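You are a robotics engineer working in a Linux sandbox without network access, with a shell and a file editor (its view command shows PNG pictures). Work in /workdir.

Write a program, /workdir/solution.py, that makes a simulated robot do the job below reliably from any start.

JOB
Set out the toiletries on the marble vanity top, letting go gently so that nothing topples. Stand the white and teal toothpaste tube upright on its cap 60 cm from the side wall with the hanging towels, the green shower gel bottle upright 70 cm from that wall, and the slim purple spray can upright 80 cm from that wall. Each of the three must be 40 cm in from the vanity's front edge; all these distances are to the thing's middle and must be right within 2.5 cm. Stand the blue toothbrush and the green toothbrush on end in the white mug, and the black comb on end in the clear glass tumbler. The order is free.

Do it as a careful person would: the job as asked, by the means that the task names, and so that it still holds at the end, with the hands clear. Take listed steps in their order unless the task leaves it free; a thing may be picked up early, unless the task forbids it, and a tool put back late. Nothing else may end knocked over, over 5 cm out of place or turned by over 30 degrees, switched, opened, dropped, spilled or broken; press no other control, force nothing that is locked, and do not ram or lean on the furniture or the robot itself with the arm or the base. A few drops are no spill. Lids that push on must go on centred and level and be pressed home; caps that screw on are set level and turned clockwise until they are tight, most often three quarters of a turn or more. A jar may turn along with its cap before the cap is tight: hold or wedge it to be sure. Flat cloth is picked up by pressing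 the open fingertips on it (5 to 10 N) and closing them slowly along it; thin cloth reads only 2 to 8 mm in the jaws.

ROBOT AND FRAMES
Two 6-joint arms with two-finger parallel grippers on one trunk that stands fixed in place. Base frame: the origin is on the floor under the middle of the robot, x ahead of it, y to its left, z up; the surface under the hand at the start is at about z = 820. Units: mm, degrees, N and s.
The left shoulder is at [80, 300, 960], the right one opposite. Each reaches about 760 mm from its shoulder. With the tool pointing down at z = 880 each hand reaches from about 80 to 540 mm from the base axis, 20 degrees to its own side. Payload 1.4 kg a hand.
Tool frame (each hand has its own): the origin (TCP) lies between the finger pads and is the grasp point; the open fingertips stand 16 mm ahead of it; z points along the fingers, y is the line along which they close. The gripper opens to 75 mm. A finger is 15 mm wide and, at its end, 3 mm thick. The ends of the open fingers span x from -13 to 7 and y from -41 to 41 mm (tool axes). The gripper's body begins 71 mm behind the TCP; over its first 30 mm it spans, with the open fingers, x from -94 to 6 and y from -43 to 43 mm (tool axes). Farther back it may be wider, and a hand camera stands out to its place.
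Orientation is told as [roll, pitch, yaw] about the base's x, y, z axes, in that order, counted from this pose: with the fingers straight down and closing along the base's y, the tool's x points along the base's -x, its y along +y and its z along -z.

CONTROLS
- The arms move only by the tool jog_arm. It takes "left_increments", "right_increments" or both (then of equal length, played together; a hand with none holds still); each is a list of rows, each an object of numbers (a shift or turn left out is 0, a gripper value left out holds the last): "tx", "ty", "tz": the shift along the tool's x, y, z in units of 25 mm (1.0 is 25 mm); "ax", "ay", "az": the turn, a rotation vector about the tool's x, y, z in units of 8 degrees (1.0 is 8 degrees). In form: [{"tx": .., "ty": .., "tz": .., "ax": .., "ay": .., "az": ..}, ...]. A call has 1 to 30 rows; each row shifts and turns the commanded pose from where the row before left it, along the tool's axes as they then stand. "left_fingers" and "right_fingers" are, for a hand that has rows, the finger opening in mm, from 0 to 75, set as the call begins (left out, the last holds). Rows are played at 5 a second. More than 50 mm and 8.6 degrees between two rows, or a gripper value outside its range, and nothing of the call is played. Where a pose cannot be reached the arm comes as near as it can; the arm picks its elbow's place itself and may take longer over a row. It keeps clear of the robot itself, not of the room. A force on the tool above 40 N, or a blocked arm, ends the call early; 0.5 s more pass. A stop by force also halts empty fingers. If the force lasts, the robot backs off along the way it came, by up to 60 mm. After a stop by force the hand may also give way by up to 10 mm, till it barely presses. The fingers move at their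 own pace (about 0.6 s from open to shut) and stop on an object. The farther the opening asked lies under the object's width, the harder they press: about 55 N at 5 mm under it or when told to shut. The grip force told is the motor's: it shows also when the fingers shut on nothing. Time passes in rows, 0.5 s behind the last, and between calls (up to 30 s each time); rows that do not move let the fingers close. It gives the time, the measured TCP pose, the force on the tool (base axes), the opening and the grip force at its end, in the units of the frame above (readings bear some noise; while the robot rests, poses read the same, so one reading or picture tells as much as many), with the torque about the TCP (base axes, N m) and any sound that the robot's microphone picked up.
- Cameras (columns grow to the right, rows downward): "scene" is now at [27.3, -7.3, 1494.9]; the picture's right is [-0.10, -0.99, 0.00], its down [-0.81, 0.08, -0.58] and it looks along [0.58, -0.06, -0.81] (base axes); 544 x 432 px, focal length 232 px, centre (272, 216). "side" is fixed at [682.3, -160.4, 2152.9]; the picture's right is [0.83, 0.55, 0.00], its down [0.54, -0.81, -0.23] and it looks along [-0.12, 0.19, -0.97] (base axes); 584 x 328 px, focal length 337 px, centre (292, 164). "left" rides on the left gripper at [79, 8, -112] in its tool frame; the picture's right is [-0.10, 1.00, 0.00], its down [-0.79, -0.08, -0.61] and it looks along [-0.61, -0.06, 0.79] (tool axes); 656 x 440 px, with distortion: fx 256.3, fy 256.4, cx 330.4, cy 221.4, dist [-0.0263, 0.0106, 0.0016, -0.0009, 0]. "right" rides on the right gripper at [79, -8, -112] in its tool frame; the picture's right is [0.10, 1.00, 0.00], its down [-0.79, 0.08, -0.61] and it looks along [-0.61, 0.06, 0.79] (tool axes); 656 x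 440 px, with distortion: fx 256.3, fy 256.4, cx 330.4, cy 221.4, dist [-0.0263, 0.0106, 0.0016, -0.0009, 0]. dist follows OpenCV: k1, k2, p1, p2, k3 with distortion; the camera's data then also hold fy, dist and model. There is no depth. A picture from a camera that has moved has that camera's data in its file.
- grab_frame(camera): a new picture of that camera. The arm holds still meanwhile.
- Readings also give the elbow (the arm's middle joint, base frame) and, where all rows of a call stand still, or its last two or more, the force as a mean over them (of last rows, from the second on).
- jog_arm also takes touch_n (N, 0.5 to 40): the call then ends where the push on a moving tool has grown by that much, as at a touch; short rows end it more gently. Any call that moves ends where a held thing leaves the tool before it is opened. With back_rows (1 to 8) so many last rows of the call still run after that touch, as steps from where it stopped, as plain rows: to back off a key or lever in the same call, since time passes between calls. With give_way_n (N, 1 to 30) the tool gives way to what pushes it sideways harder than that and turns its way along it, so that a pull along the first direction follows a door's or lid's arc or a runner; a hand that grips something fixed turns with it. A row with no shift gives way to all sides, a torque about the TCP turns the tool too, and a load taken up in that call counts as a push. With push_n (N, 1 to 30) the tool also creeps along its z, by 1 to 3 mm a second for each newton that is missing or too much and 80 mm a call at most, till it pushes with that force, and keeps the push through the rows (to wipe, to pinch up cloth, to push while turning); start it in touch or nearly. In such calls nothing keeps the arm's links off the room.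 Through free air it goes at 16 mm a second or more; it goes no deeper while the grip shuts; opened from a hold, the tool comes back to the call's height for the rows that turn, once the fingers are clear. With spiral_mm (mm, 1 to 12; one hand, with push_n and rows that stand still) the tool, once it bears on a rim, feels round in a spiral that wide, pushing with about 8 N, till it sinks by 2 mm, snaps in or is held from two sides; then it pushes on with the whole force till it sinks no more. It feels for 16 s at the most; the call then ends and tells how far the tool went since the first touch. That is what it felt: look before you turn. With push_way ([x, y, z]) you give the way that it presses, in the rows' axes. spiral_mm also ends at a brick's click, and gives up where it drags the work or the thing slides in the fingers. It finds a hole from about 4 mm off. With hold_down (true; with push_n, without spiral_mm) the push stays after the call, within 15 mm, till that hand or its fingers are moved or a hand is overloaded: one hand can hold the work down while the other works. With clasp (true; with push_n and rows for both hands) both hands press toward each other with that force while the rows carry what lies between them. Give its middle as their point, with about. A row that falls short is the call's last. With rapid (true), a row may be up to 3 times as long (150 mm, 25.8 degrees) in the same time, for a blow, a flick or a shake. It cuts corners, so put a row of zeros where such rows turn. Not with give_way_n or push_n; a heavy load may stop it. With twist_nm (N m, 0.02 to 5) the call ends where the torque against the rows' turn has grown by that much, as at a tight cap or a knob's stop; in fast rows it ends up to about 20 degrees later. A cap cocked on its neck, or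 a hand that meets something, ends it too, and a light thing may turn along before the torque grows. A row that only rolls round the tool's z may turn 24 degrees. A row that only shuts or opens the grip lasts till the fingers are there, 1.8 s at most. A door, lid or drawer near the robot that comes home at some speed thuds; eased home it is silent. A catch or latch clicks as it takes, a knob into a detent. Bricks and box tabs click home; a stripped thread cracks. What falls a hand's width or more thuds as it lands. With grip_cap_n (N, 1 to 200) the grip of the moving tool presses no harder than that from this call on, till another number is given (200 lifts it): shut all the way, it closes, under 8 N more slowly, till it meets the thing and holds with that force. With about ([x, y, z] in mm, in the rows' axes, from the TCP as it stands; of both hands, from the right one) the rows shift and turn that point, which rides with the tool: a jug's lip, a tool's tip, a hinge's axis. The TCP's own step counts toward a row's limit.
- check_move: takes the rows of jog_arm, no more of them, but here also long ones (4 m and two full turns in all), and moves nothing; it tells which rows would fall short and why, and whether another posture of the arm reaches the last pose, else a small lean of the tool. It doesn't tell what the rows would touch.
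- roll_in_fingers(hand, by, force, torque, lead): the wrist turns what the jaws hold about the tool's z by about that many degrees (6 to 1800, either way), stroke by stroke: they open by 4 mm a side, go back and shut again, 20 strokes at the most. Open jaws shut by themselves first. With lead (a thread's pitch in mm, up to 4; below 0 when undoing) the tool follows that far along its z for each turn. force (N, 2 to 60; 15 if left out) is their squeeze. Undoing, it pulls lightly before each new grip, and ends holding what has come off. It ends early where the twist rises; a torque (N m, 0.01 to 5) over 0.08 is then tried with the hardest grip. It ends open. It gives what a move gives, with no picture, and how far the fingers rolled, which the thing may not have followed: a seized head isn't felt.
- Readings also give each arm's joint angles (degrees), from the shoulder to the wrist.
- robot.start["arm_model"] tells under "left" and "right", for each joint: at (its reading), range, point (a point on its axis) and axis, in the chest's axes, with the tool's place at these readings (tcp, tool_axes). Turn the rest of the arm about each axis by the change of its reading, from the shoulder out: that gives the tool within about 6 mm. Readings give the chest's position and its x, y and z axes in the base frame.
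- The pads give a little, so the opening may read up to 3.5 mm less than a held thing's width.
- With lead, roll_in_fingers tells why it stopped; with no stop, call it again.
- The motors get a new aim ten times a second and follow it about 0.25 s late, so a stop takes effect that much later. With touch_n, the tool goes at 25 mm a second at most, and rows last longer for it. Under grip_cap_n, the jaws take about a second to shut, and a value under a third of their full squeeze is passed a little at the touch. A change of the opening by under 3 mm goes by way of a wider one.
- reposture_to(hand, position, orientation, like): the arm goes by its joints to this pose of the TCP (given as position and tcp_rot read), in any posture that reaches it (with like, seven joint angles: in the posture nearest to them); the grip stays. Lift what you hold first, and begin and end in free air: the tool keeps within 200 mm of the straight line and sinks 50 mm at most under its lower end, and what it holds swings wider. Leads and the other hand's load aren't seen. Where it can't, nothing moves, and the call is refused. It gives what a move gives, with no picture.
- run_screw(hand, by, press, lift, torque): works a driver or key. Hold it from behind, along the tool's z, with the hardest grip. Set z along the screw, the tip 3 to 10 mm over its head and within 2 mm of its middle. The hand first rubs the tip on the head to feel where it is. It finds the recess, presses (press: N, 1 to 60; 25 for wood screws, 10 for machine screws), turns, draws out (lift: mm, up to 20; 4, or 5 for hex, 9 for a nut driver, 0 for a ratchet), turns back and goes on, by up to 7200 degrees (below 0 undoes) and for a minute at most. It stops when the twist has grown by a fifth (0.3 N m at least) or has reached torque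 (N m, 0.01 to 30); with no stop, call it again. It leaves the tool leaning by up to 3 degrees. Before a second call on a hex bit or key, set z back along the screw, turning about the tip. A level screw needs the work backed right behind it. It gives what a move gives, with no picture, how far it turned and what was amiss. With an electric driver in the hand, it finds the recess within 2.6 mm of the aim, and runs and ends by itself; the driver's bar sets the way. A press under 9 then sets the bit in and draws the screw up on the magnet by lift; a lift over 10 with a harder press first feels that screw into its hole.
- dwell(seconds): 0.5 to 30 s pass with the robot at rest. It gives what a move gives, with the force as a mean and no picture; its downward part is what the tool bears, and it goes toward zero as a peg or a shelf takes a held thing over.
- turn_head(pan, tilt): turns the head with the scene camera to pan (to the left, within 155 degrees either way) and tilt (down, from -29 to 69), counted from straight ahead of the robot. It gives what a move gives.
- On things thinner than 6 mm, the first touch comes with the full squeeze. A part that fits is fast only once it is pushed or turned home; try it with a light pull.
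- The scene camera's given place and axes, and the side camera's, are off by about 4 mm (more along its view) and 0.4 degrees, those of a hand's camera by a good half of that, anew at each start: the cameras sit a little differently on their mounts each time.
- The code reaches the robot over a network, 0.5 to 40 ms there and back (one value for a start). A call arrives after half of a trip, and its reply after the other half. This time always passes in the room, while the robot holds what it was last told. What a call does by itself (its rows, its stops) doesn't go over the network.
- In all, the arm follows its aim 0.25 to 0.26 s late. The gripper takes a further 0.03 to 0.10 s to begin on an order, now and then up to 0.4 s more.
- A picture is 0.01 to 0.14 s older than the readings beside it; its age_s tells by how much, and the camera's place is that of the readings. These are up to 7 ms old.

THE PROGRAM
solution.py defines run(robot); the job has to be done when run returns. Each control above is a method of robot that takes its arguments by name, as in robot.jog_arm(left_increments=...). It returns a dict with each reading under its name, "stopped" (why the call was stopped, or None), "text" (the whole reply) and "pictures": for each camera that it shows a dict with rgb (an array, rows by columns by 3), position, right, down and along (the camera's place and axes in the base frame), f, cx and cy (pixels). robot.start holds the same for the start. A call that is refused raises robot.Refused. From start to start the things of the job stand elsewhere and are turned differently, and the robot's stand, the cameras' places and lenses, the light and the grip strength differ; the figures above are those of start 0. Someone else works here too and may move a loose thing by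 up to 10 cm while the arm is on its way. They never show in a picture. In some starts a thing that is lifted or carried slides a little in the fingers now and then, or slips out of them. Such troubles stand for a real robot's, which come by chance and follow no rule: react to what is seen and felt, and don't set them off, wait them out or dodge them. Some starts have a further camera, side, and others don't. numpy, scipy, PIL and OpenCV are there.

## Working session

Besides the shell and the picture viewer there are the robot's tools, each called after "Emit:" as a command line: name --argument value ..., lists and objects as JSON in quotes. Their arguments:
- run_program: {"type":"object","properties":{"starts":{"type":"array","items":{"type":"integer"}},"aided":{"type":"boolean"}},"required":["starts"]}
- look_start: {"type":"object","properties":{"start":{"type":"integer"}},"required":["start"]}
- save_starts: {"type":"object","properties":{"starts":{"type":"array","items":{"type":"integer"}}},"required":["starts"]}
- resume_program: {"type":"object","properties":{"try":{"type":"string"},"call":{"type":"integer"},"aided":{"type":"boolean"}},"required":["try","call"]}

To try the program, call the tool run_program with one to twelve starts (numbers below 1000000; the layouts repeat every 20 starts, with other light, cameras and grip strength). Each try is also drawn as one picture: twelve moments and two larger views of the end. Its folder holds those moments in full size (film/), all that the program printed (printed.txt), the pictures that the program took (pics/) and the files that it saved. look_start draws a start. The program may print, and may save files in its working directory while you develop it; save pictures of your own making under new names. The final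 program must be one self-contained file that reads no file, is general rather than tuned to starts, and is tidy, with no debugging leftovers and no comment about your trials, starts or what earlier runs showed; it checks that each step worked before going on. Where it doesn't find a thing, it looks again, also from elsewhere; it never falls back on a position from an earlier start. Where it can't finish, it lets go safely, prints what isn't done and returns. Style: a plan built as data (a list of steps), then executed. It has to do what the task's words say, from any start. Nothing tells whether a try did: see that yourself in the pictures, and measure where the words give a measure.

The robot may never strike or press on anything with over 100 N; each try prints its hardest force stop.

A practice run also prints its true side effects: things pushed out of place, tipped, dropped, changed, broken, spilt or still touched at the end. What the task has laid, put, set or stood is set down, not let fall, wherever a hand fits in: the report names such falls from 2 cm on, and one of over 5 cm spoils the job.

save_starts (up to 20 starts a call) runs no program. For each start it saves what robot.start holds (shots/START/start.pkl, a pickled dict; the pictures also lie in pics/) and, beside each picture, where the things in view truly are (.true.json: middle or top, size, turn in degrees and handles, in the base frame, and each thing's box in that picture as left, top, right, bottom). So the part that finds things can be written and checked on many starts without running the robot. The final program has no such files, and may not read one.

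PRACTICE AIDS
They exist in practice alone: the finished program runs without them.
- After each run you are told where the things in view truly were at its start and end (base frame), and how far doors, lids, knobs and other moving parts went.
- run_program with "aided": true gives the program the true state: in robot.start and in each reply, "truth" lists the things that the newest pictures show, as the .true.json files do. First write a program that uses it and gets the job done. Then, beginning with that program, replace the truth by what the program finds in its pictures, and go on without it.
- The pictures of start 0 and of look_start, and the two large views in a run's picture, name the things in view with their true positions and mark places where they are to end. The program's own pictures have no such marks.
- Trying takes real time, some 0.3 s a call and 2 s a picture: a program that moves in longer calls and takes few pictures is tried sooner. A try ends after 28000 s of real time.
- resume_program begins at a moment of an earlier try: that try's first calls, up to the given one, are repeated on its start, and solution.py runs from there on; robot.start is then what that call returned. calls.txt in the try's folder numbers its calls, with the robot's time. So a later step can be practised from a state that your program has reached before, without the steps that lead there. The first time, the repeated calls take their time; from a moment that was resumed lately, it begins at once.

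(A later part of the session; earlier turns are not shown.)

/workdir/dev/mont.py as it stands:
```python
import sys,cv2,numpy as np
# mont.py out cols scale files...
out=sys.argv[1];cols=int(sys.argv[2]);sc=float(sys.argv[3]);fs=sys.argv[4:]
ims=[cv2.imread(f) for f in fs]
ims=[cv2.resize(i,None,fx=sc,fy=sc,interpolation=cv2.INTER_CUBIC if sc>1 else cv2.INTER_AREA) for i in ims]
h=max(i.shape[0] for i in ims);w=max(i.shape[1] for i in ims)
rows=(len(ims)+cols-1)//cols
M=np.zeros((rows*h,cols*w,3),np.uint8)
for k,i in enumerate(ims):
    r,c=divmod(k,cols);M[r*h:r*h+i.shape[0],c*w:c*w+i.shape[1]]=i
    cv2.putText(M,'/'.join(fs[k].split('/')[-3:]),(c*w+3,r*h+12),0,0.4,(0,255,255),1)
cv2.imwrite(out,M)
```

View /tmp/m.png

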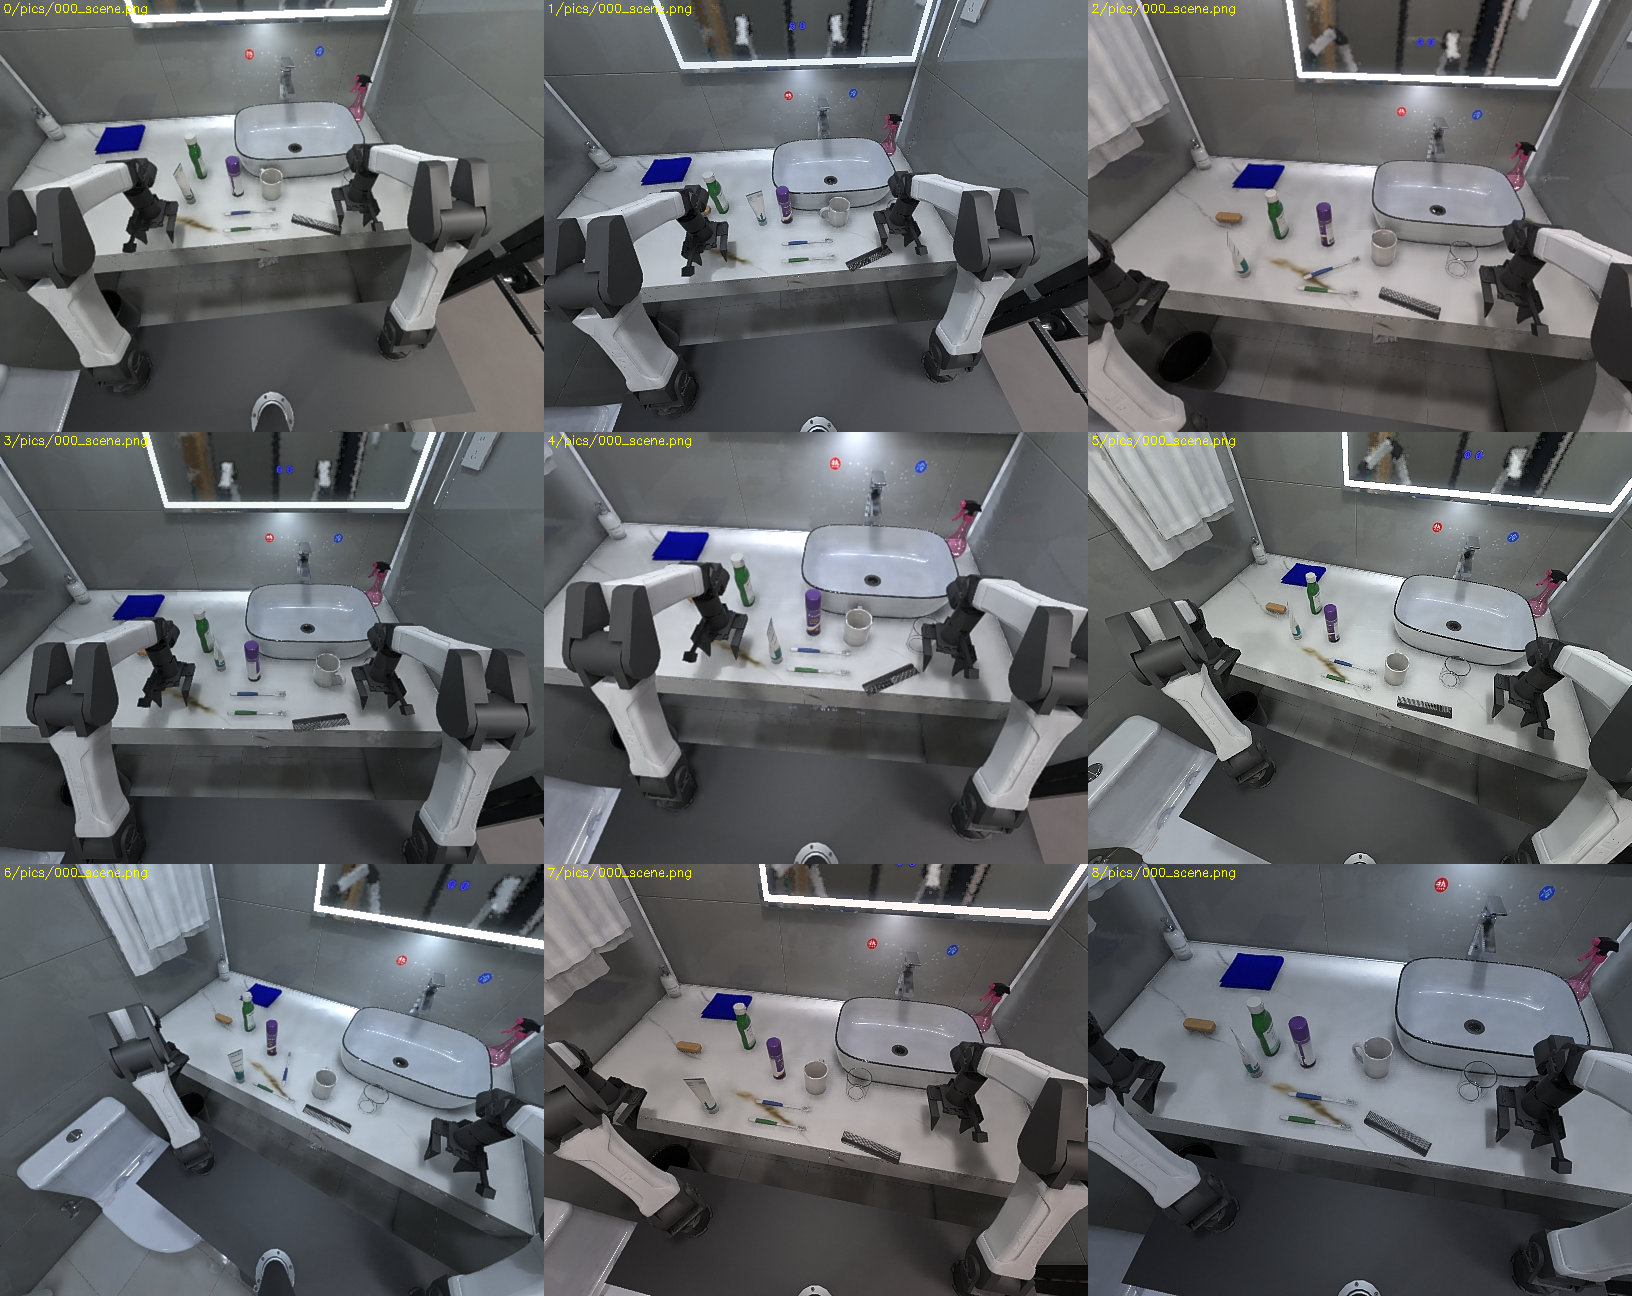

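View /tmp/m2.png

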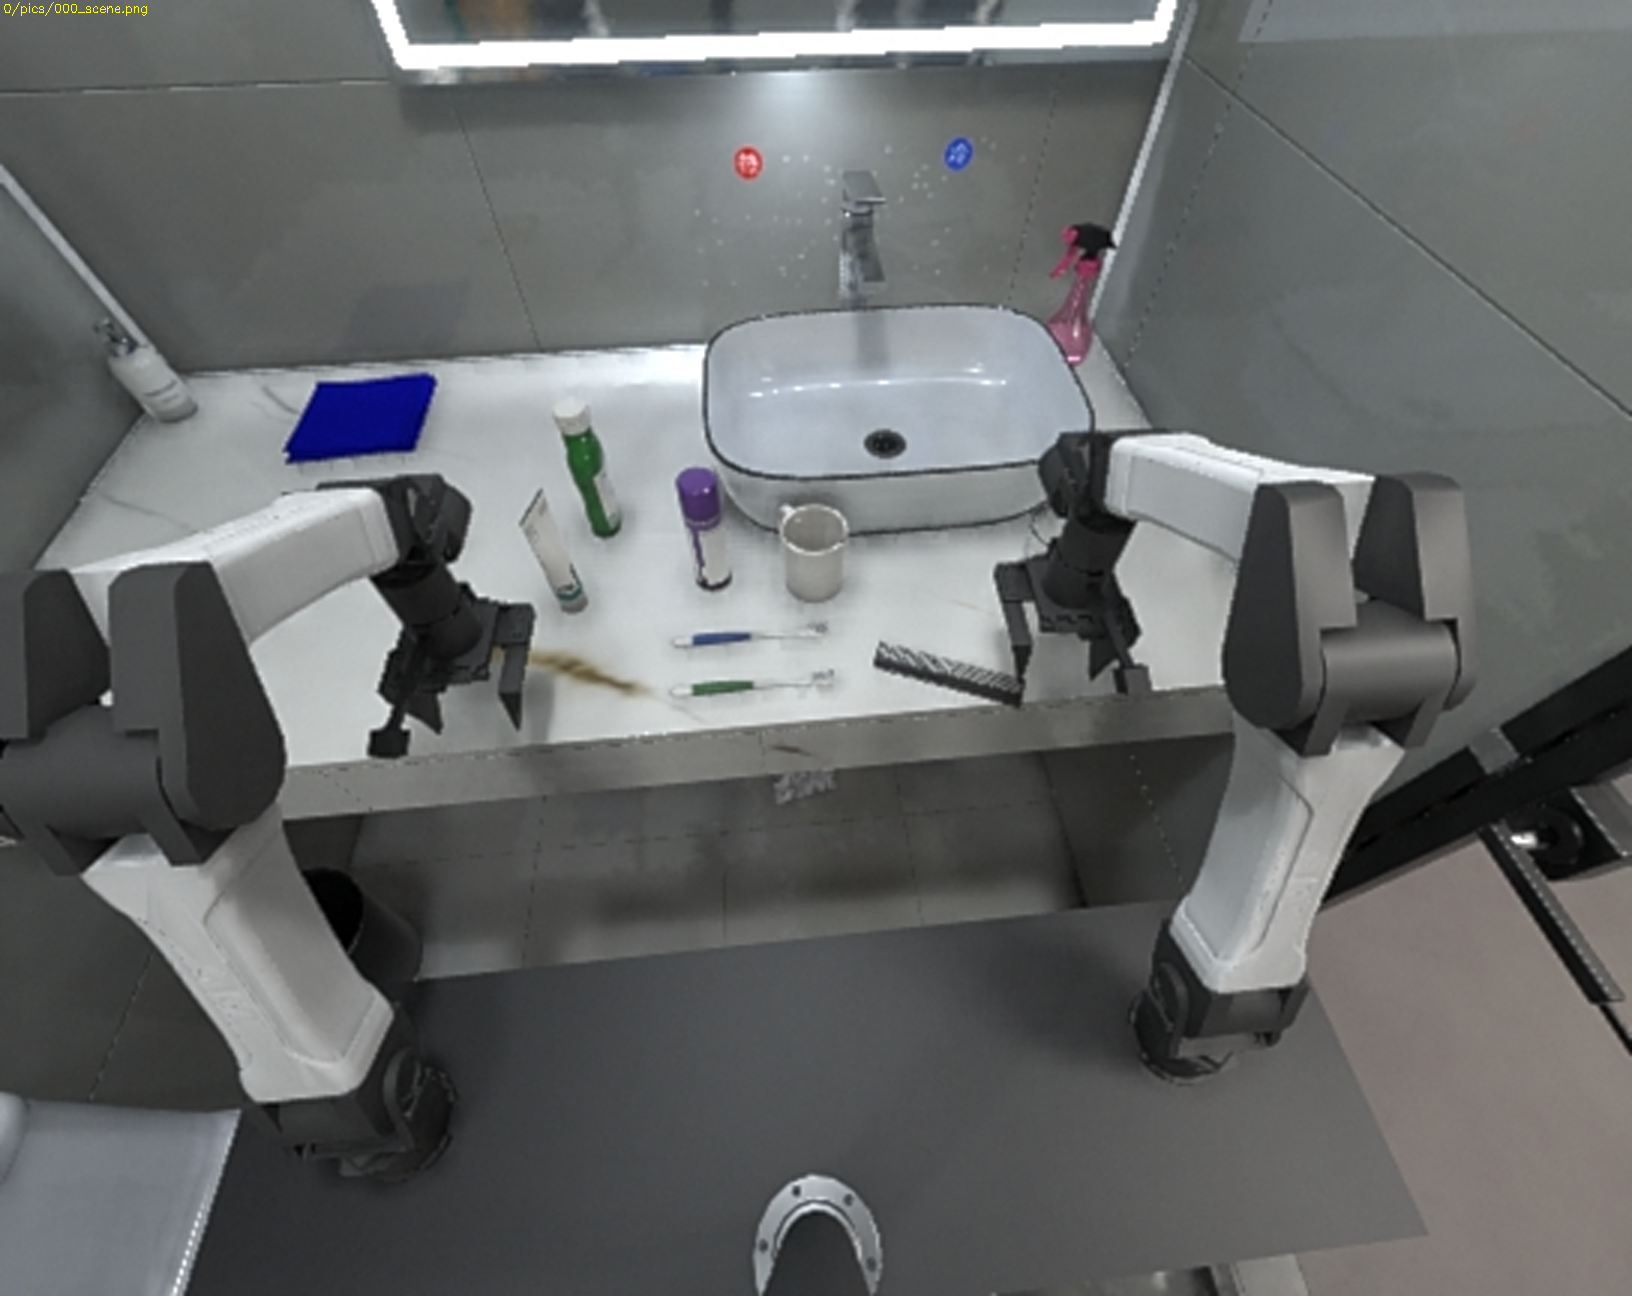

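```bash
cd /workdir; cat > solution.py <<'E'
import numpy as np, pickle, time
def run(robot):
    print([m for m in dir(robot) if not m.startswith('_')])
    def show(tag,r):
        print(tag, r.get('t'), r.get('left_position'), r.get('left_tcp_rot'), r.get('left_wrist_force'), r.get('left_joint angles'), list(r.get('pictures',{})), r['stopped'])
    show('start',robot.start)
    r=robot.jog_arm(left_increments=[{'tz':-1.0}]*6); show('up150',r); print(r['text']); print(list(r))
    for i in range(3):
        r=robot.jog_arm(left_increments=[{'tz':0}]); show('zero',r)
    r=robot.dwell(seconds=1); show('dwell',r); print(r['text'])
    for i in range(4):
        r=robot.jog_arm(left_increments=[{'tz':-0.08}]); show('up2',r)
    for i in range(4):
        r=robot.jog_arm(left_increments=[{'tz':0.08}]); show('down2',r)
    for i in range(4):
        r=robot.jog_arm(left_increments=[{'ty':0.08}]); show('y2',r)
    for i in range(4):
        r=robot.jog_arm(left_increments=[{'ty':-0.08}]); show('y-2',r)
    r=robot.check_move(left_increments=[{'tx':-8},{'tx':-8}]); print(r)
    r=robot.jog_arm(left_increments=[{'ay':-1.0}]*6); show('pitch48',r)
    r=robot.grab_frame(camera='left'); print(r['text'], list(r))
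    r=robot.grab_frame(camera='scene'); print(r.get('truth'))
    r=robot.reposture_to(hand='right',position=[330,-400,1050],orientation=[0,-30,0]); print(r['text'])
    r=robot.turn_head(pan=40,tilt=40); print(r['text'],list(r['pictures']))
    r=robot.grab_frame(camera='scene'); print({k:v for k,v in r['pictures']['scene'].items() if k!='rgb'})
    r=robot.grab_frame(camera='right')
E
```

```text
(no output)
```

Emit:
run_program --starts '[0]' --aided true

```text
start 0: the program ran to its end; ended at 21 s after 29 calls; force stops 0; side effects: none; picture: runs/002_start0/film.png
truly, at the start (base frame, mm): shower gel bottle middle [736.0, 210.0, 908.0], turned 0.0 degrees; vanity top top [880.0, 480.0, 820.0], turned -90.0 degrees; hair spray can middle [620.0, 66.0, 897.0], turned 64.0 degrees; toothpaste tube middle [597.0, 241.0, 902.0], turned 164.0 degrees; toothbrush middle [520.0, 23.0, 828.0], turned -90.0 degrees; mug middle [616.0, -53.0, 867.0], turned 30.0 degrees; toothbrush middle [450.0, 23.0, 828.0], turned -90.0 degrees; comb middle [445.0, -203.0, 822.0], turned 66.0 degrees; tumbler middle [577.0, -358.0, 866.0], turned -27.0 degrees; right vanity drawer middle [516.0, -278.0, 732.0], slid to 0.0 (shut 0.0, open 300.0); middle vanity drawer middle [517.0, 260.0, 733.0], slid to 0.0 (shut 0.0, open 300.0); lid middle [620.0, 66.0, 964.0], turned 64.0 degrees; nail brush middle [700.0, 453.0, 837.0], turned -90.0 degrees; shower gel bottle flip lid middle [736.0, 210.0, 1000.0], turned to -0.0 degrees (shut 0.0, open 150.0); door lever middle [125.0, -619.0, 972.0], turned to -0.0 degrees (shut 0.0, open 35.0)
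truly, at the end (base frame, mm): shower gel bottle middle [736.0, 210.0, 908.0], turned 0.0 degrees; vanity top top [880.0, 480.0, 820.0], turned -90.0 degrees; hair spray can middle [620.0, 66.0, 897.0], turned 64.0 degrees; toothpaste tube middle [597.0, 241.0, 902.0], turned 164.0 degrees; toothbrush middle [520.0, 23.0, 828.0], turned -90.0 degrees; mug middle [616.0, -53.0, 867.0], turned 30.0 degrees; toothbrush middle [450.0, 23.0, 828.0], turned -90.0 degrees; comb middle [445.0, -203.0, 822.0], turned 66.0 degrees; tumbler middle [577.0, -358.0, 866.0], turned -27.0 degrees; middle vanity drawer middle [517.0, 260.0, 733.0], slid to 0.0 (shut 0.0, open 300.0); door lever middle [125.0, -619.0, 972.0], turned to -0.0 degrees (shut 0.0, open 35.0); lid middle [620.0, 66.0, 964.0], turned 64.0 degrees; shower gel bottle flip lid middle [736.0, 210.0, 1000.0], turned to -0.0 degrees (shut 0.0, open 150.0); nail brush middle [700.0, 453.0, 837.0], turned -90.0 degrees; right vanity drawer middle [516.0, -278.0, 732.0], slid to 0.0 (shut 0.0, open 300.0)
truly, parts that move: right vanity drawer slides from 0 (shut) to 300 (open) mm: 0 at the start, 0 to 0 on the way, 0 at the end; middle vanity drawer slides from 0 (shut) to 300 (open) mm: 0 at the start, 0 to 0 on the way, 0 at the end; shower gel bottle flip lid turns from 0 (shut) to 150 (open) degrees: -0 at the start, -0 to -0 on the way, -0 at the end; door lever turns from 0 (shut) to 35 (open) degrees: -0 at the start, -0 to -0 on the way, -0 at the end
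ves': 'slides', 'axis': [-1.0, 0.0, 0.0], 'now': 0.0, 'shut_open': [0.0, 300.0]}, {'name': 'lid', 'centre': [620.0, 66.0, 964.0], 'size': [48.0, 48.0, 43.0], 'yaw': 64.0, 'tilt': 0, 'foot_top_z': [943.0, 986.0]}, {'name': 'shower gel bottle flip lid', 'centre': [736.0, 210.0, 1000.0], 'handles': [[736.0, 189.0, 997.0]], 'moves': 'turns', 'axis': [-1.0, 0.0, 0.0], 'pivot': [736.0, 230.0, 997.0], 'now': -0.0, 'shut_open': [0.0, 150.0]}, {'name': 'nail brush', 'centre': [700.0, 453.0, 837.0], 'size': [95.0, 36.0, 34.0], 'yaw': -90.0, 'tilt': 0, 'foot_top_z': [820.0, 854.0]}, {'name': 'door lever', 'centre': [125.0, -619.0, 972.0], 'handles': [[86.0, -553.0, 972.0], [86.0, -685.0, 972.0]], 'moves': 'turns', 'axis': [0.0, -1.0, 0.0], 'pivot': [156.0, -607.0, 972.0], 'now': -0.0, 'shut_open': [0.0, 35.0]}]
t: 19.9
left_position: [397.1, 300.1, 1006.3]
left_tcp_rot: [-0.5, -48.3, 0.2]
left_wrist_force: [2.9, 0.3, 2.3]
left_ft_torque: [-0.01, 0.07, 0.01]
left_finger_gap: 74.9
left_gripper_force: 0.1
left_joint angles: [-0.3, -18.8, 0.0, 125.0, 25.5, 89.4, -0.1]
left_elbow: [-4.7, 301.3, 1211.9]
right_position: [333.2, -401.9, 1054.2]
right_tcp_rot: [-0.7, -31.2, -0.2]
right_wrist_force: [1.7, 1.0, 1.7]
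right_ft_torque: [-0.08, -0.01, -0.1]
right_finger_gap: 74.9
right_gripper_force: 0.0
right_joint angles: [-23.9, -11.7, 0.0, 100.4, 62.1, 78.6, -20.6]
right_elbow: [26.7, -287.7, 1218.0]
chest position: [-0.1, -0.0, 959.9]
chest axes: [[1.0, -0.0001, 0.0001], [0.0001, 1.0, 0.0], [-0.0001, 0.0, 1.0]]
head pan, tilt: [-5.7, 54.5]
t: 21.4
left_position: [397.0, 300.3, 1005.9]
left_tcp_rot: [-0.5, -48.2, 0.2]
left_wrist_force: [1.9, 1.1, 1.4]
left_ft_torque: [0.02, 0.05, -0.06]
left_finger_gap: 74.9
left_gripper_force: 0.1
left_joint angles: [-0.3, -18.8, 0.0, 125.0, 25.5, 89.4, -0.1]
left_elbow: [-4.7, 301.3, 1211.9]
right_position: [332.8, -401.6, 1053.2]
right_tcp_rot: [-0.7, -31.0, 0.0]
right_wrist_force: [1.6, 0.0, 1.3]
right_ft_torque: [-0.06, -0.06, -0.04]
right_finger_gap: 74.9
right_gripper_force: 0.1
right_joint angles: [-23.9, -11.7, 0.0, 100.6, 62.1, 78.6, -20.7]
right_elbow: [28.0, -283.9, 1217.4]
chest position: [0.0, -0.0, 959.9]
chest axes: [[1.0, 0.0, 0.0], [0.0, 1.0, 0.0], [0.0, 0.0, 1.0]]
head pan, tilt: [40.0, 40.0] []
{'position': array([  20.3,   55.6, 1515. ]), 'right': array([ 0.6423, -0.7665,  0.    ]), 'down': array([-0.493 , -0.4131, -0.7658]), 'along': array([ 0.5869,  0.4918, -0.6431]), 'f': 232.1, 'cx': 272.0, 'cy': 216.0, 'age_s': 0.038}
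```

```bash
cd /workdir; ls -R runs/002_start0 | head -50; cut -c1-400 runs/002_start0/printed.txt | head -70; cat runs/002_start0/calls.txt | cut -c1-200 | tail -8
```

```text
runs/002_start0:
calls.txt
film
film.png
pics
printed.txt
solution.py

runs/002_start0/film:
00_0s.png
01_6s.png
02_6s.png
03_11s.png
04_11s.png
05_16s.png
06_16s.png
07_19s.png
08_19s.png
09_21s.png
10_21s.png
11_21s.png

runs/002_start0/pics:
000_left.json
000_left.png
000_right.json
000_right.png
000_scene.json
000_scene.png
000_side.json
000_side.png
027_left.json
027_left.png
028_scene.json
028_scene.png
031_scene.json
031_scene.png
032_right.json
032_right.png
['Refused', 'start']
start 0.0 [397.0, 301.2, 885.4] [-0.3, 0.0, 0.1] [0.8, 0.2, -0.1] [-0.3, 26.7, 0.0, 93.2, 60.2, 89.7, -0.2] ['scene', 'right', 'left', 'side'] None
up150 1.8 [397.5, 301.3, 1007.8] [-0.3, 0.1, 0.2] [-3.2, -0.4, -3.0] [-0.3, 25.7, 0.0, 66.5, 87.8, 89.7, -0.2] [] None
t: 1.8
left_position: [397.5, 301.3, 1007.8]
left_tcp_rot: [-0.3, 0.1, 0.2]
left_wrist_force: [-3.2, -0.4, -3.0]
left_ft_torque: [-0.01, -0.03, 0.03]
left_finger_gap: 74.9
left_gripper_force: 0.1
left_joint angles: [-0.3, 25.7, 0.0, 66.5, 87.8, 89.7, -0.2]
left_elbow: [194.4, 301.4, 1200.0]
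left hand out of reach, approached as far as the arm can: row 6 (row 6: joint 4 at its end (1 is at the shoulder); short by 25.0 mm and 0.0 degrees)
right_position: [397.2, -301.1, 884.7]
right_tcp_rot: [0.4, -0.1, 0.0]
right_wrist_force: [0.0, -0.3, -0.5]
right_ft_torque: [-0.03, 0.0, -0.01]
right_finger_gap: 74.9
right_gripper_force: 0.1
right_joint angles: [-0.4, 26.8, 0.0, 93.3, 59.9, 89.6, -0.3]
right_elbow: [201.2, -301.4, 1196.1]
left joints allow a turn about the tool's z of: [120.0, -120.0]
chest position: [0.0, -0.0, 959.9]
chest axes: [[1.0, 0.0, 0.0], [0.0, 1.0, 0.0], [0.0, 0.0, 1.0]]
head pan, tilt: [-5.7, 54.5]
['stopped', 'text', 't', 'left_position', 'left_tcp_rot', 'left_wrist_force', 'left_ft_torque', 'left_finger_gap', 'left_gripper_force', 'left_joint angles', 'left_elbow', 'left hand out of reach, approached as far as the arm can', 'right_position', 'right_tcp_rot', 'right_wrist_force', 'right_ft_torque', 'right_finger_gap', 'right_gripper_force', 'right_joint angles', 'right_elbow', "left joints 
zero 2.5 [397.5, 301.3, 1007.8] [-0.3, 0.0, 0.2] [-3.6, -0.8, -1.9] [-0.3, 25.7, 0.0, 66.5, 87.8, 89.7, -0.2] [] None
zero 3.3 [397.5, 301.3, 1007.8] [-0.3, 0.0, 0.2] [-3.2, 0.3, -1.6] [-0.3, 25.7, 0.0, 66.5, 87.8, 89.7, -0.2] [] None
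zero 4.0 [397.6, 301.3, 1007.9] [-0.3, 0.0, 0.2] [-3.3, 0.0, -2.4] [-0.3, 25.7, 0.0, 66.5, 87.8, 89.7, -0.2] [] None
dwell 5.5 [397.6, 301.3, 1007.9] [-0.3, 0.0, 0.2] [-2.7, 0.1, -2.0] [-0.3, 25.7, 0.0, 66.4, 87.8, 89.7, -0.2] [] None
t: 5.5
left_position: [397.6, 301.3, 1007.9]
left_tcp_rot: [-0.3, 0.0, 0.2]
left_wrist_force: [-2.7, 0.1, -2.0]
left_mean force: [-3.08, -0.16, -2.03]
left_ft_torque: [-0.01, -0.02, -0.02]
left_finger_gap: 74.9
left_gripper_force: 0.1
left_joint angles: [-0.3, 25.7, 0.0, 66.4, 87.8, 89.7, -0.2]
left_elbow: [194.4, 301.4, 1200.0]
right_position: [397.2, -301.1, 884.7]
right_tcp_rot: [0.4, -0.1, 0.0]
right_wrist_force: [0.8, -1.3, -0.5]
right_mean force: [0.28, -0.04, -0.07]
right_ft_torque: [-0.03, -0.01, -0.01]
right_finger_gap: 74.9
right_gripper_force: 0.1
right_joint angles: [-0.3, 26.8, 0.0, 93.3, 59.9, 89.6, -0.3]
right_elbow: [201.2, -301.4, 1196.1]
chest position: [0.0, -0.0, 959.9]
chest axes: [[1.0, 0.0, 0.0], [0.0, 1.0, 0.0], [0.0, 0.0, 1.0]]
head pan, tilt: [-5.7, 54.5]
up2 6.2 [397.6, 301.0, 1007.9] [-0.3, -0.1, 0.1] [6.3, 0.2, 1.8] [-0.3, 25.6, 0.0, 66.7, 87.6, 89.7, -0.2] [] None
up2 6.9 [397.4, 300.8, 1007.9] [-0.3, -0.1, 0.1] [2.2, 0.5, -0.4] [-0.3, 25.6, 0.0, 66.6, 87.7, 89.7, -0.2] [] None
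up2 7.7 [397.4, 300.8, 1007.9] [-0.3, -0.1, 0.1] [2.1, 1.0, 0.1] [-0.2, 25.6, 0.0, 66.6, 87.7, 89.7, -0.2] [] None
up2 8.4 [396.5, 300.9, 1008.2] [-0.3, 0.1, 0.1] [0.7, -0.7, -1.7] [-0.3, 25.6, 0.0, 66.6, 87.9, 89.7, -0.2] [] None
down2 9.1 [396.6, 300.5, 1008.2] [-0.3, 0.1, 0.1] [0.8, -0.2, -0.9] [-0.2, 25.6, 0.0, 66.6, 87.9, 89.7, -0.1] [] None
down2 9.8 [397.9, 301.5, 1007.6] [-0.3, -0.1, 0.2] [8.0, 0.1, 5.0] [-0.4, 25.6, 0.0, 66.8, 87.5, 89.7, -0.2] [] None
down2 10.5 [396.8, 301.3, 1005.8] [-0.3, 0.1, 0.1] [5.4, 0.4, 1.8] [-0.3, 25.5, 0.0, 67.3, 87.3, 89.7, -0.2] [] None
down2 11.2 [396.9, 301.3, 1004.3] [-0.3, 0.1, 0.2] [6.7, -0.2, 2.7] [-0.3, 25.4, 0.0, 67.8, 86.9, 89.7, -0.2] [] None
y2 12.0 [396.9, 301.7, 1004.2] [-0.3, 0.1, 0.2] [2.8, 0.3, 0.5] [-0.4, 25.4, 0.0, 67.8, 86.9, 89.7, -0.2] [] None
y2 12.7 [396.9, 303.0, 1004.3] [-0.3, 0.1, 0.1] [3.3, -0.7, 1.1] [-0.6, 25.4, 0.0, 67.8, 86.9, 89.7, -0.4] [] None
y2 13.4 [397.0, 304.6, 1004.4] [-0.3, 0.1, 0.1] [1.6, -0.4, 0.2] [-0.8, 25.5, 0.0, 67.8, 86.9, 89.7, -0.7] [] None
y2 14.1 [396.9, 306.7, 1004.1] [-0.3, 0.1, 0.1] [4.9, -0.5, 2.1] [-1.1, 25.4, 0.0, 67.9, 86.9, 89.7, -1.0] [] None
y-2 14.8 [396.8, 306.2, 1004.1] [-0.3, 0.1, 0.1] [3.3, 0.2, 0.8] [-1.1, 25.4, 0.0, 67.9, 86.9, 89.7, -1.0] [] None
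y-2 15.6 [396.7, 305.5, 1004.3] [-0.3, 0.1, 0.0] [3.2, -0.4, 1.6] [-0.9, 25.4, 0.0, 67.9, 86.9, 89.7, -1.0] [] None
y-2 16.3 [396.6, 304.2, 1004.3] [-0.3, 0.1, 0.0] [4.5, 0.9, 1.9] [-0.8, 25.4, 0.0, 67.9, 86.9, 89.7, -0.7] [] None
y-2 17.0 [396.8, 301.7, 1004.3] [-0.3, 0.1, 0.0] [5.3, 0.9, 2.4] [-0.4, 25.4, 0.0, 67.9, 86.8, 89.7, -0.4] [] None
{'stopped': None, 'text': 'left hand would fall short: row 1, 2 (row 1: joint 4 at its end (1 is at the shoulder); short by 186.0 mm and 0.0 degrees; no clear posture reaches the last pose from here)', 'left hand would fall short': 'row 1, 2 (row 1: joint 4 at its end (1 is at the shoulder); short by 186.0 mm and 0.0 degrees; no clear posture reaches the last pose from here)', 'truth': [{'name': '
pitch48 18.7 [397.1, 300.2, 1006.4] [-0.5, -48.3, 0.2] [4.1, 1.3, 3.1] [-0.3, -18.8, 0.0, 125.0, 25.5, 89.4, -0.1] [] None
22 17.0 s check_move
23 18.7 s jog_arm
24 18.7 s grab_frame
25 18.7 s grab_frame
26 19.9 s reposture_to
27 21.4 s turn_head
28 21.4 s grab_frame
29 21.5 s grab_frame
```

View /workdir/runs/002_start0/film.png

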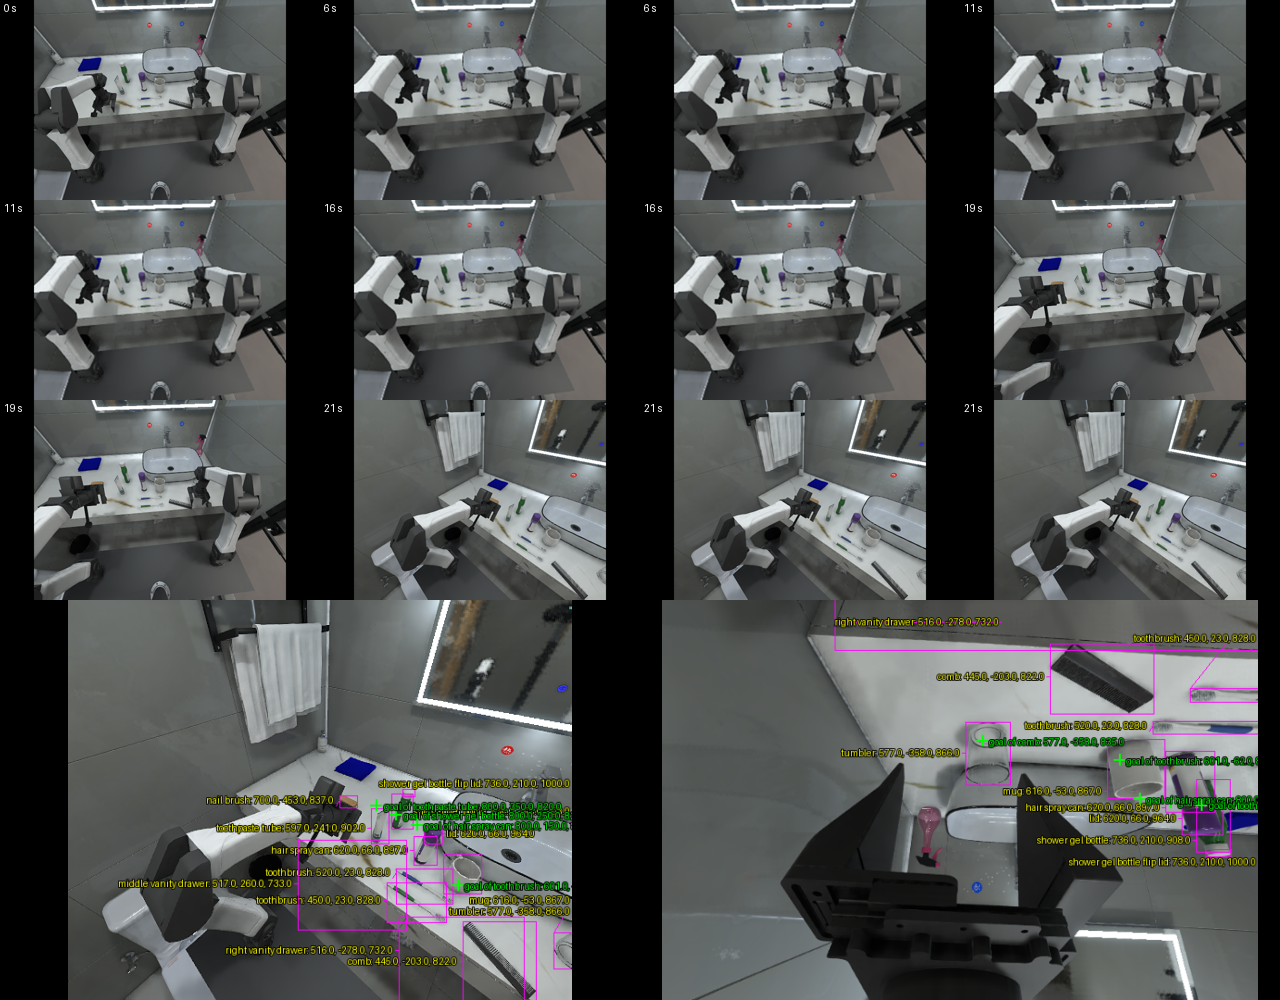

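```bash
cd /workdir; cat > dev/kin0.py <<'E'
import numpy as np
from scipy.spatial.transform import Rotation as Rot
DOWN=np.diag([-1.,1.,-1.])
def rpy2R(rpy): return Rot.from_euler('xyz',rpy,degrees=True).as_matrix()@DOWN
def R2rpy(R): return Rot.from_matrix(R@DOWN).as_euler('xyz',degrees=True)
def fk(m,q):
    R=np.eye(3);t=np.zeros(3)
    for p,a,q0,qq in zip(m['point'],m['axis'],m['at'],q):
        a=np.array(a);p=np.array(p)
        if np.linalg.norm(a)<.5: continue
        Ri=Rot.from_rotvec(a/np.linalg.norm(a)*np.radians(qq-q0)).as_matrix()
        t=t+R@(p-Ri@p);R=R@Ri
    return R@np.array(m['tcp'])+t+[0,0,960],R@np.array(m['tool_axes']).T
if __name__=='__main__':
    import pickle
    for s in (0,2,7):
      d=pickle.load(open(f'/workdir/shots/{s}/start.pkl','rb'))
      for h,q in (('left',[-0.3, -18.8, 0.0, 125.0, 25.5, 89.4, -0.1]),('right',[-23.9, -11.7, 0.0, 100.6, 62.1, 78.6, -20.7])):
        m=d['arm_model'][h]
        p,R=fk(m,q);print(h,p.round(1),R2rpy(R).round(1))
        p,R=fk(m,[0,0,0,90,0,90,0]);print('   zero',p.round(1),R.round(3).tolist())
        P=np.array(m['point']);print('   ',np.linalg.norm(P[3]-P[1]),np.linalg.norm(P[4]-P[3]), ((np.array(m['tool_axes'])@(P-m['tcp']).T).T)[4:].round(1).tolist())
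E
python3 dev/kin0.py; python3 dev/mont.py /tmp/m.png 2 1.25 runs/002_start0/pics/{000_left,000_right,027_left,032_right}.png
```

```text
left [ 397.1  300.2 1006.5] [ -0.5 -48.3   0.2]
   zero [ 565.3  300.1 1240. ] [[-0.0, -0.0, 1.0], [0.0, 1.0, 0.0], [-1.0, 0.0, -0.0]]
    263.9916286551526 252.21122100334873 [[-43.9, -0.4, -240.3], [-83.5, 0.1, -166.4], [-44.0, -0.0, -131.0]]
right [ 332.9 -401.7 1053.3] [ -0.7 -31.   -0.1]
   zero [ 565.3 -300.  1240. ] [[0.0, 0.0, 1.0], [0.0, 1.0, -0.0], [-1.0, 0.0, 0.0]]
    263.99253777332416 252.243949382339 [[-44.0, 0.6, -240.3], [-83.5, -0.2, -166.3], [-44.0, 0.1, -131.0]]
left [ 397.1  300.1 1006.5] [ -0.5 -48.3   0.2]
   zero [ 565.3  300.1 1240. ] [[0.0, -0.0, 1.0], [-0.0, 1.0, 0.0], [-1.0, -0.0, 0.0]]
    263.96547122682546 252.27423570392597 [[-44.3, -0.3, -240.3], [-69.8, 29.9, -166.4], [-44.0, -0.0, -131.0]]
right [ 332.9 -401.7 1053.2] [ -0.6 -31.   -0.1]
   zero [ 565.3 -300.  1240. ] [[-0.0, 0.0, 1.0], [-0.0, 1.0, -0.0], [-1.0, -0.0, -0.0]]
    264.037383716776 252.24166983272215 [[-44.0, 0.7, -240.3], [-83.5, -0.3, -166.3], [-44.0, 0.0, -131.0]]
left [ 397.   300.1 1006.5] [ -0.5 -48.3   0.2]
   zero [ 565.2  300.  1240. ] [[-0.0, 0.0, 1.0], [-0.0, 1.0, -0.0], [-1.0, -0.0, 0.0]]
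    263.9865526878216 252.26866630638062 [[-44.2, -0.2, -240.2], [-66.8, 32.2, -166.3], [-44.0, -0.0, -131.0]]
right [ 332.9 -401.7 1053.3] [ -0.6 -31.   -0.1]
   zero [ 565.2 -300.  1240.1] [[0.0, -0.0, 1.0], [-0.0, 1.0, 0.0], [-1.0, 0.0, 0.0]]
    263.9927650523779 252.2403813825217 [[-44.0, 0.5, -240.2], [-83.5, -0.1, -166.3], [-44.0, 0.0, -130.9]]
```

View /tmp/m.png

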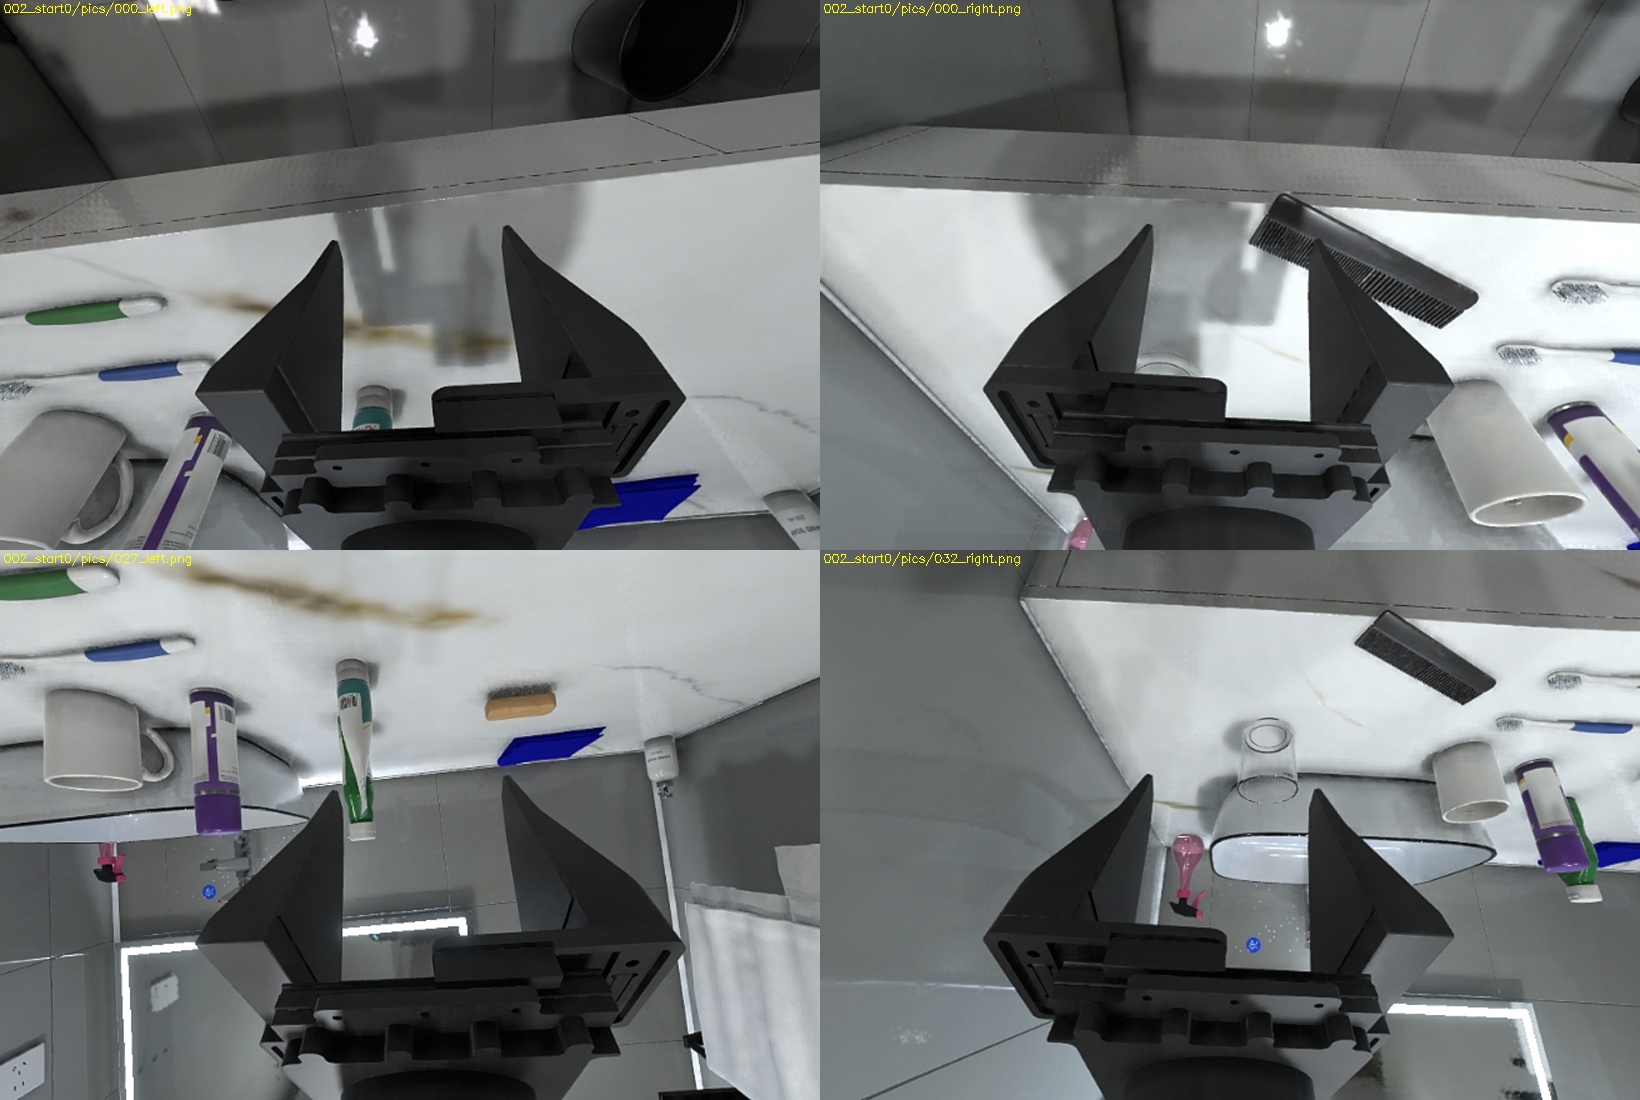

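```bash
cd /workdir; cat > dev/armlib.py <<'E'
import numpy as np, pickle
from scipy.spatial.transform import Rotation as Rot
DOWN=np.diag([-1.,1.,-1.])
def rpy2R(rpy): return Rot.from_euler('xyz',rpy,degrees=True).as_matrix()@DOWN
def R2rpy(R): return Rot.from_matrix(R@DOWN).as_euler('xyz',degrees=True)
def rot(axis,deg):
    a=np.zeros(3); a['xyz'.index(axis)]=np.radians(deg); return Rot.from_rotvec(a).as_matrix()
def pose_of(r,h): return np.array(r[h+'_position'],float),rpy2R(r[h+'_tcp_rot'])
def rows_between(a,b,mm=30,deg=7):
    (p0,R0),(p1,R1)=a,b
    rv=Rot.from_matrix(R0.T@R1).as_rotvec()
    n=int(max(1,np.ceil(np.linalg.norm(p1-p0)/mm),np.ceil(np.degrees(np.linalg.norm(rv))/deg)))
    rows=[]
    for i in range(n):
        R=R0@Rot.from_rotvec(rv*i/n).as_matrix()
        t=R.T@(p1-p0)/n/25; a=np.degrees(rv)/n/8
        rows.append(dict(tx=float(t[0]),ty=float(t[1]),tz=float(t[2]),ax=float(a[0]),ay=float(a[1]),az=float(a[2])))
    return rows
E
cat dev/armlib.py > solution.py; cat >> solution.py <<'E'
def run(robot):
    log=[]
    cmd={h:pose_of(robot.start,h) for h in ('left','right')}
    def go(h,p,yaw,phi,roll=0):
        R=rot('z',yaw)@rot('y',phi-90)@DOWN@rot('z',roll)
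        tgt=(np.array(p,float),R)
        rows=rows_between(cmd[h],tgt)
        for i in range(0,len(rows),30):
            r=robot.jog_arm(**{h+'_increments':rows[i:i+30]})
        cmd[h]=tgt
        bad=[k for k in r if 'reach' in k]
        if bad or r['stopped']:
            print(h,p,yaw,phi,r['stopped'],[r[k] for k in bad]); cmd[h]=pose_of(r,h)
        print(h,p,yaw,phi,roll,(pose_of(r,h)[0]-p).round(1),r[h+'_joint angles'])
        return r
    def snap(c):
        r=robot.grab_frame(camera=c); log.append((c,r)); return r
    for h,s in (('left',1),('right',-1)):
        p=cmd[h][0]; go(h,[p[0]-30,p[1],980],0,80)
    for h,s in (('left',1),('right',-1)):
        go(h,[330,s*400,1050],0,60)
        go(h,[200,s*430,1050],s*30,60)
    for pan,tilt in ((0,50),(30,50),(55,45),(30,25),(0,25),(-25,45),(10,65),(10,45)):
        robot.turn_head(pan=pan,tilt=tilt); snap('scene')
    for h,s in (('left',1),('right',-1)):
        for p,yaw,phi,roll in [((300,s*330,1050),0,60,0),((350,s*300,1080),0,45,0),((450,s*300,1100),0,45,0),((550,s*300,1120),0,35,0),((680,s*300,1130),0,20,0),((760,s*300,1130),0,5,0),
              ((600,s*300,1130),0,5,0),((480,s*300,1130),0,10,0),((480,s*150,1130),-s*20,30,0),((450,s*50,1130),-s*35,40,0),((450,s*150,1130),s*10,40,0),((450,s*300,1130),-s*30,40,0),
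              ((400,s*250,1080),0,55,40),((400,s*250,1080),0,55,80),((400,s*250,1080),0,55,0),((400,s*250,1080),0,55,-40),((400,s*250,1080),0,55,-80),((300,s*330,1050),0,60,0),((220,s*300,960),0,85,0),((220,s*300,960),0,60,0)]:
            go(h,p,yaw,phi,roll); snap(h)
        go(h,[200,s*430,1050],s*30,60)
    pickle.dump((robot.start,log),open('log.pkl','wb'))
E
```

```text
(no output)
```

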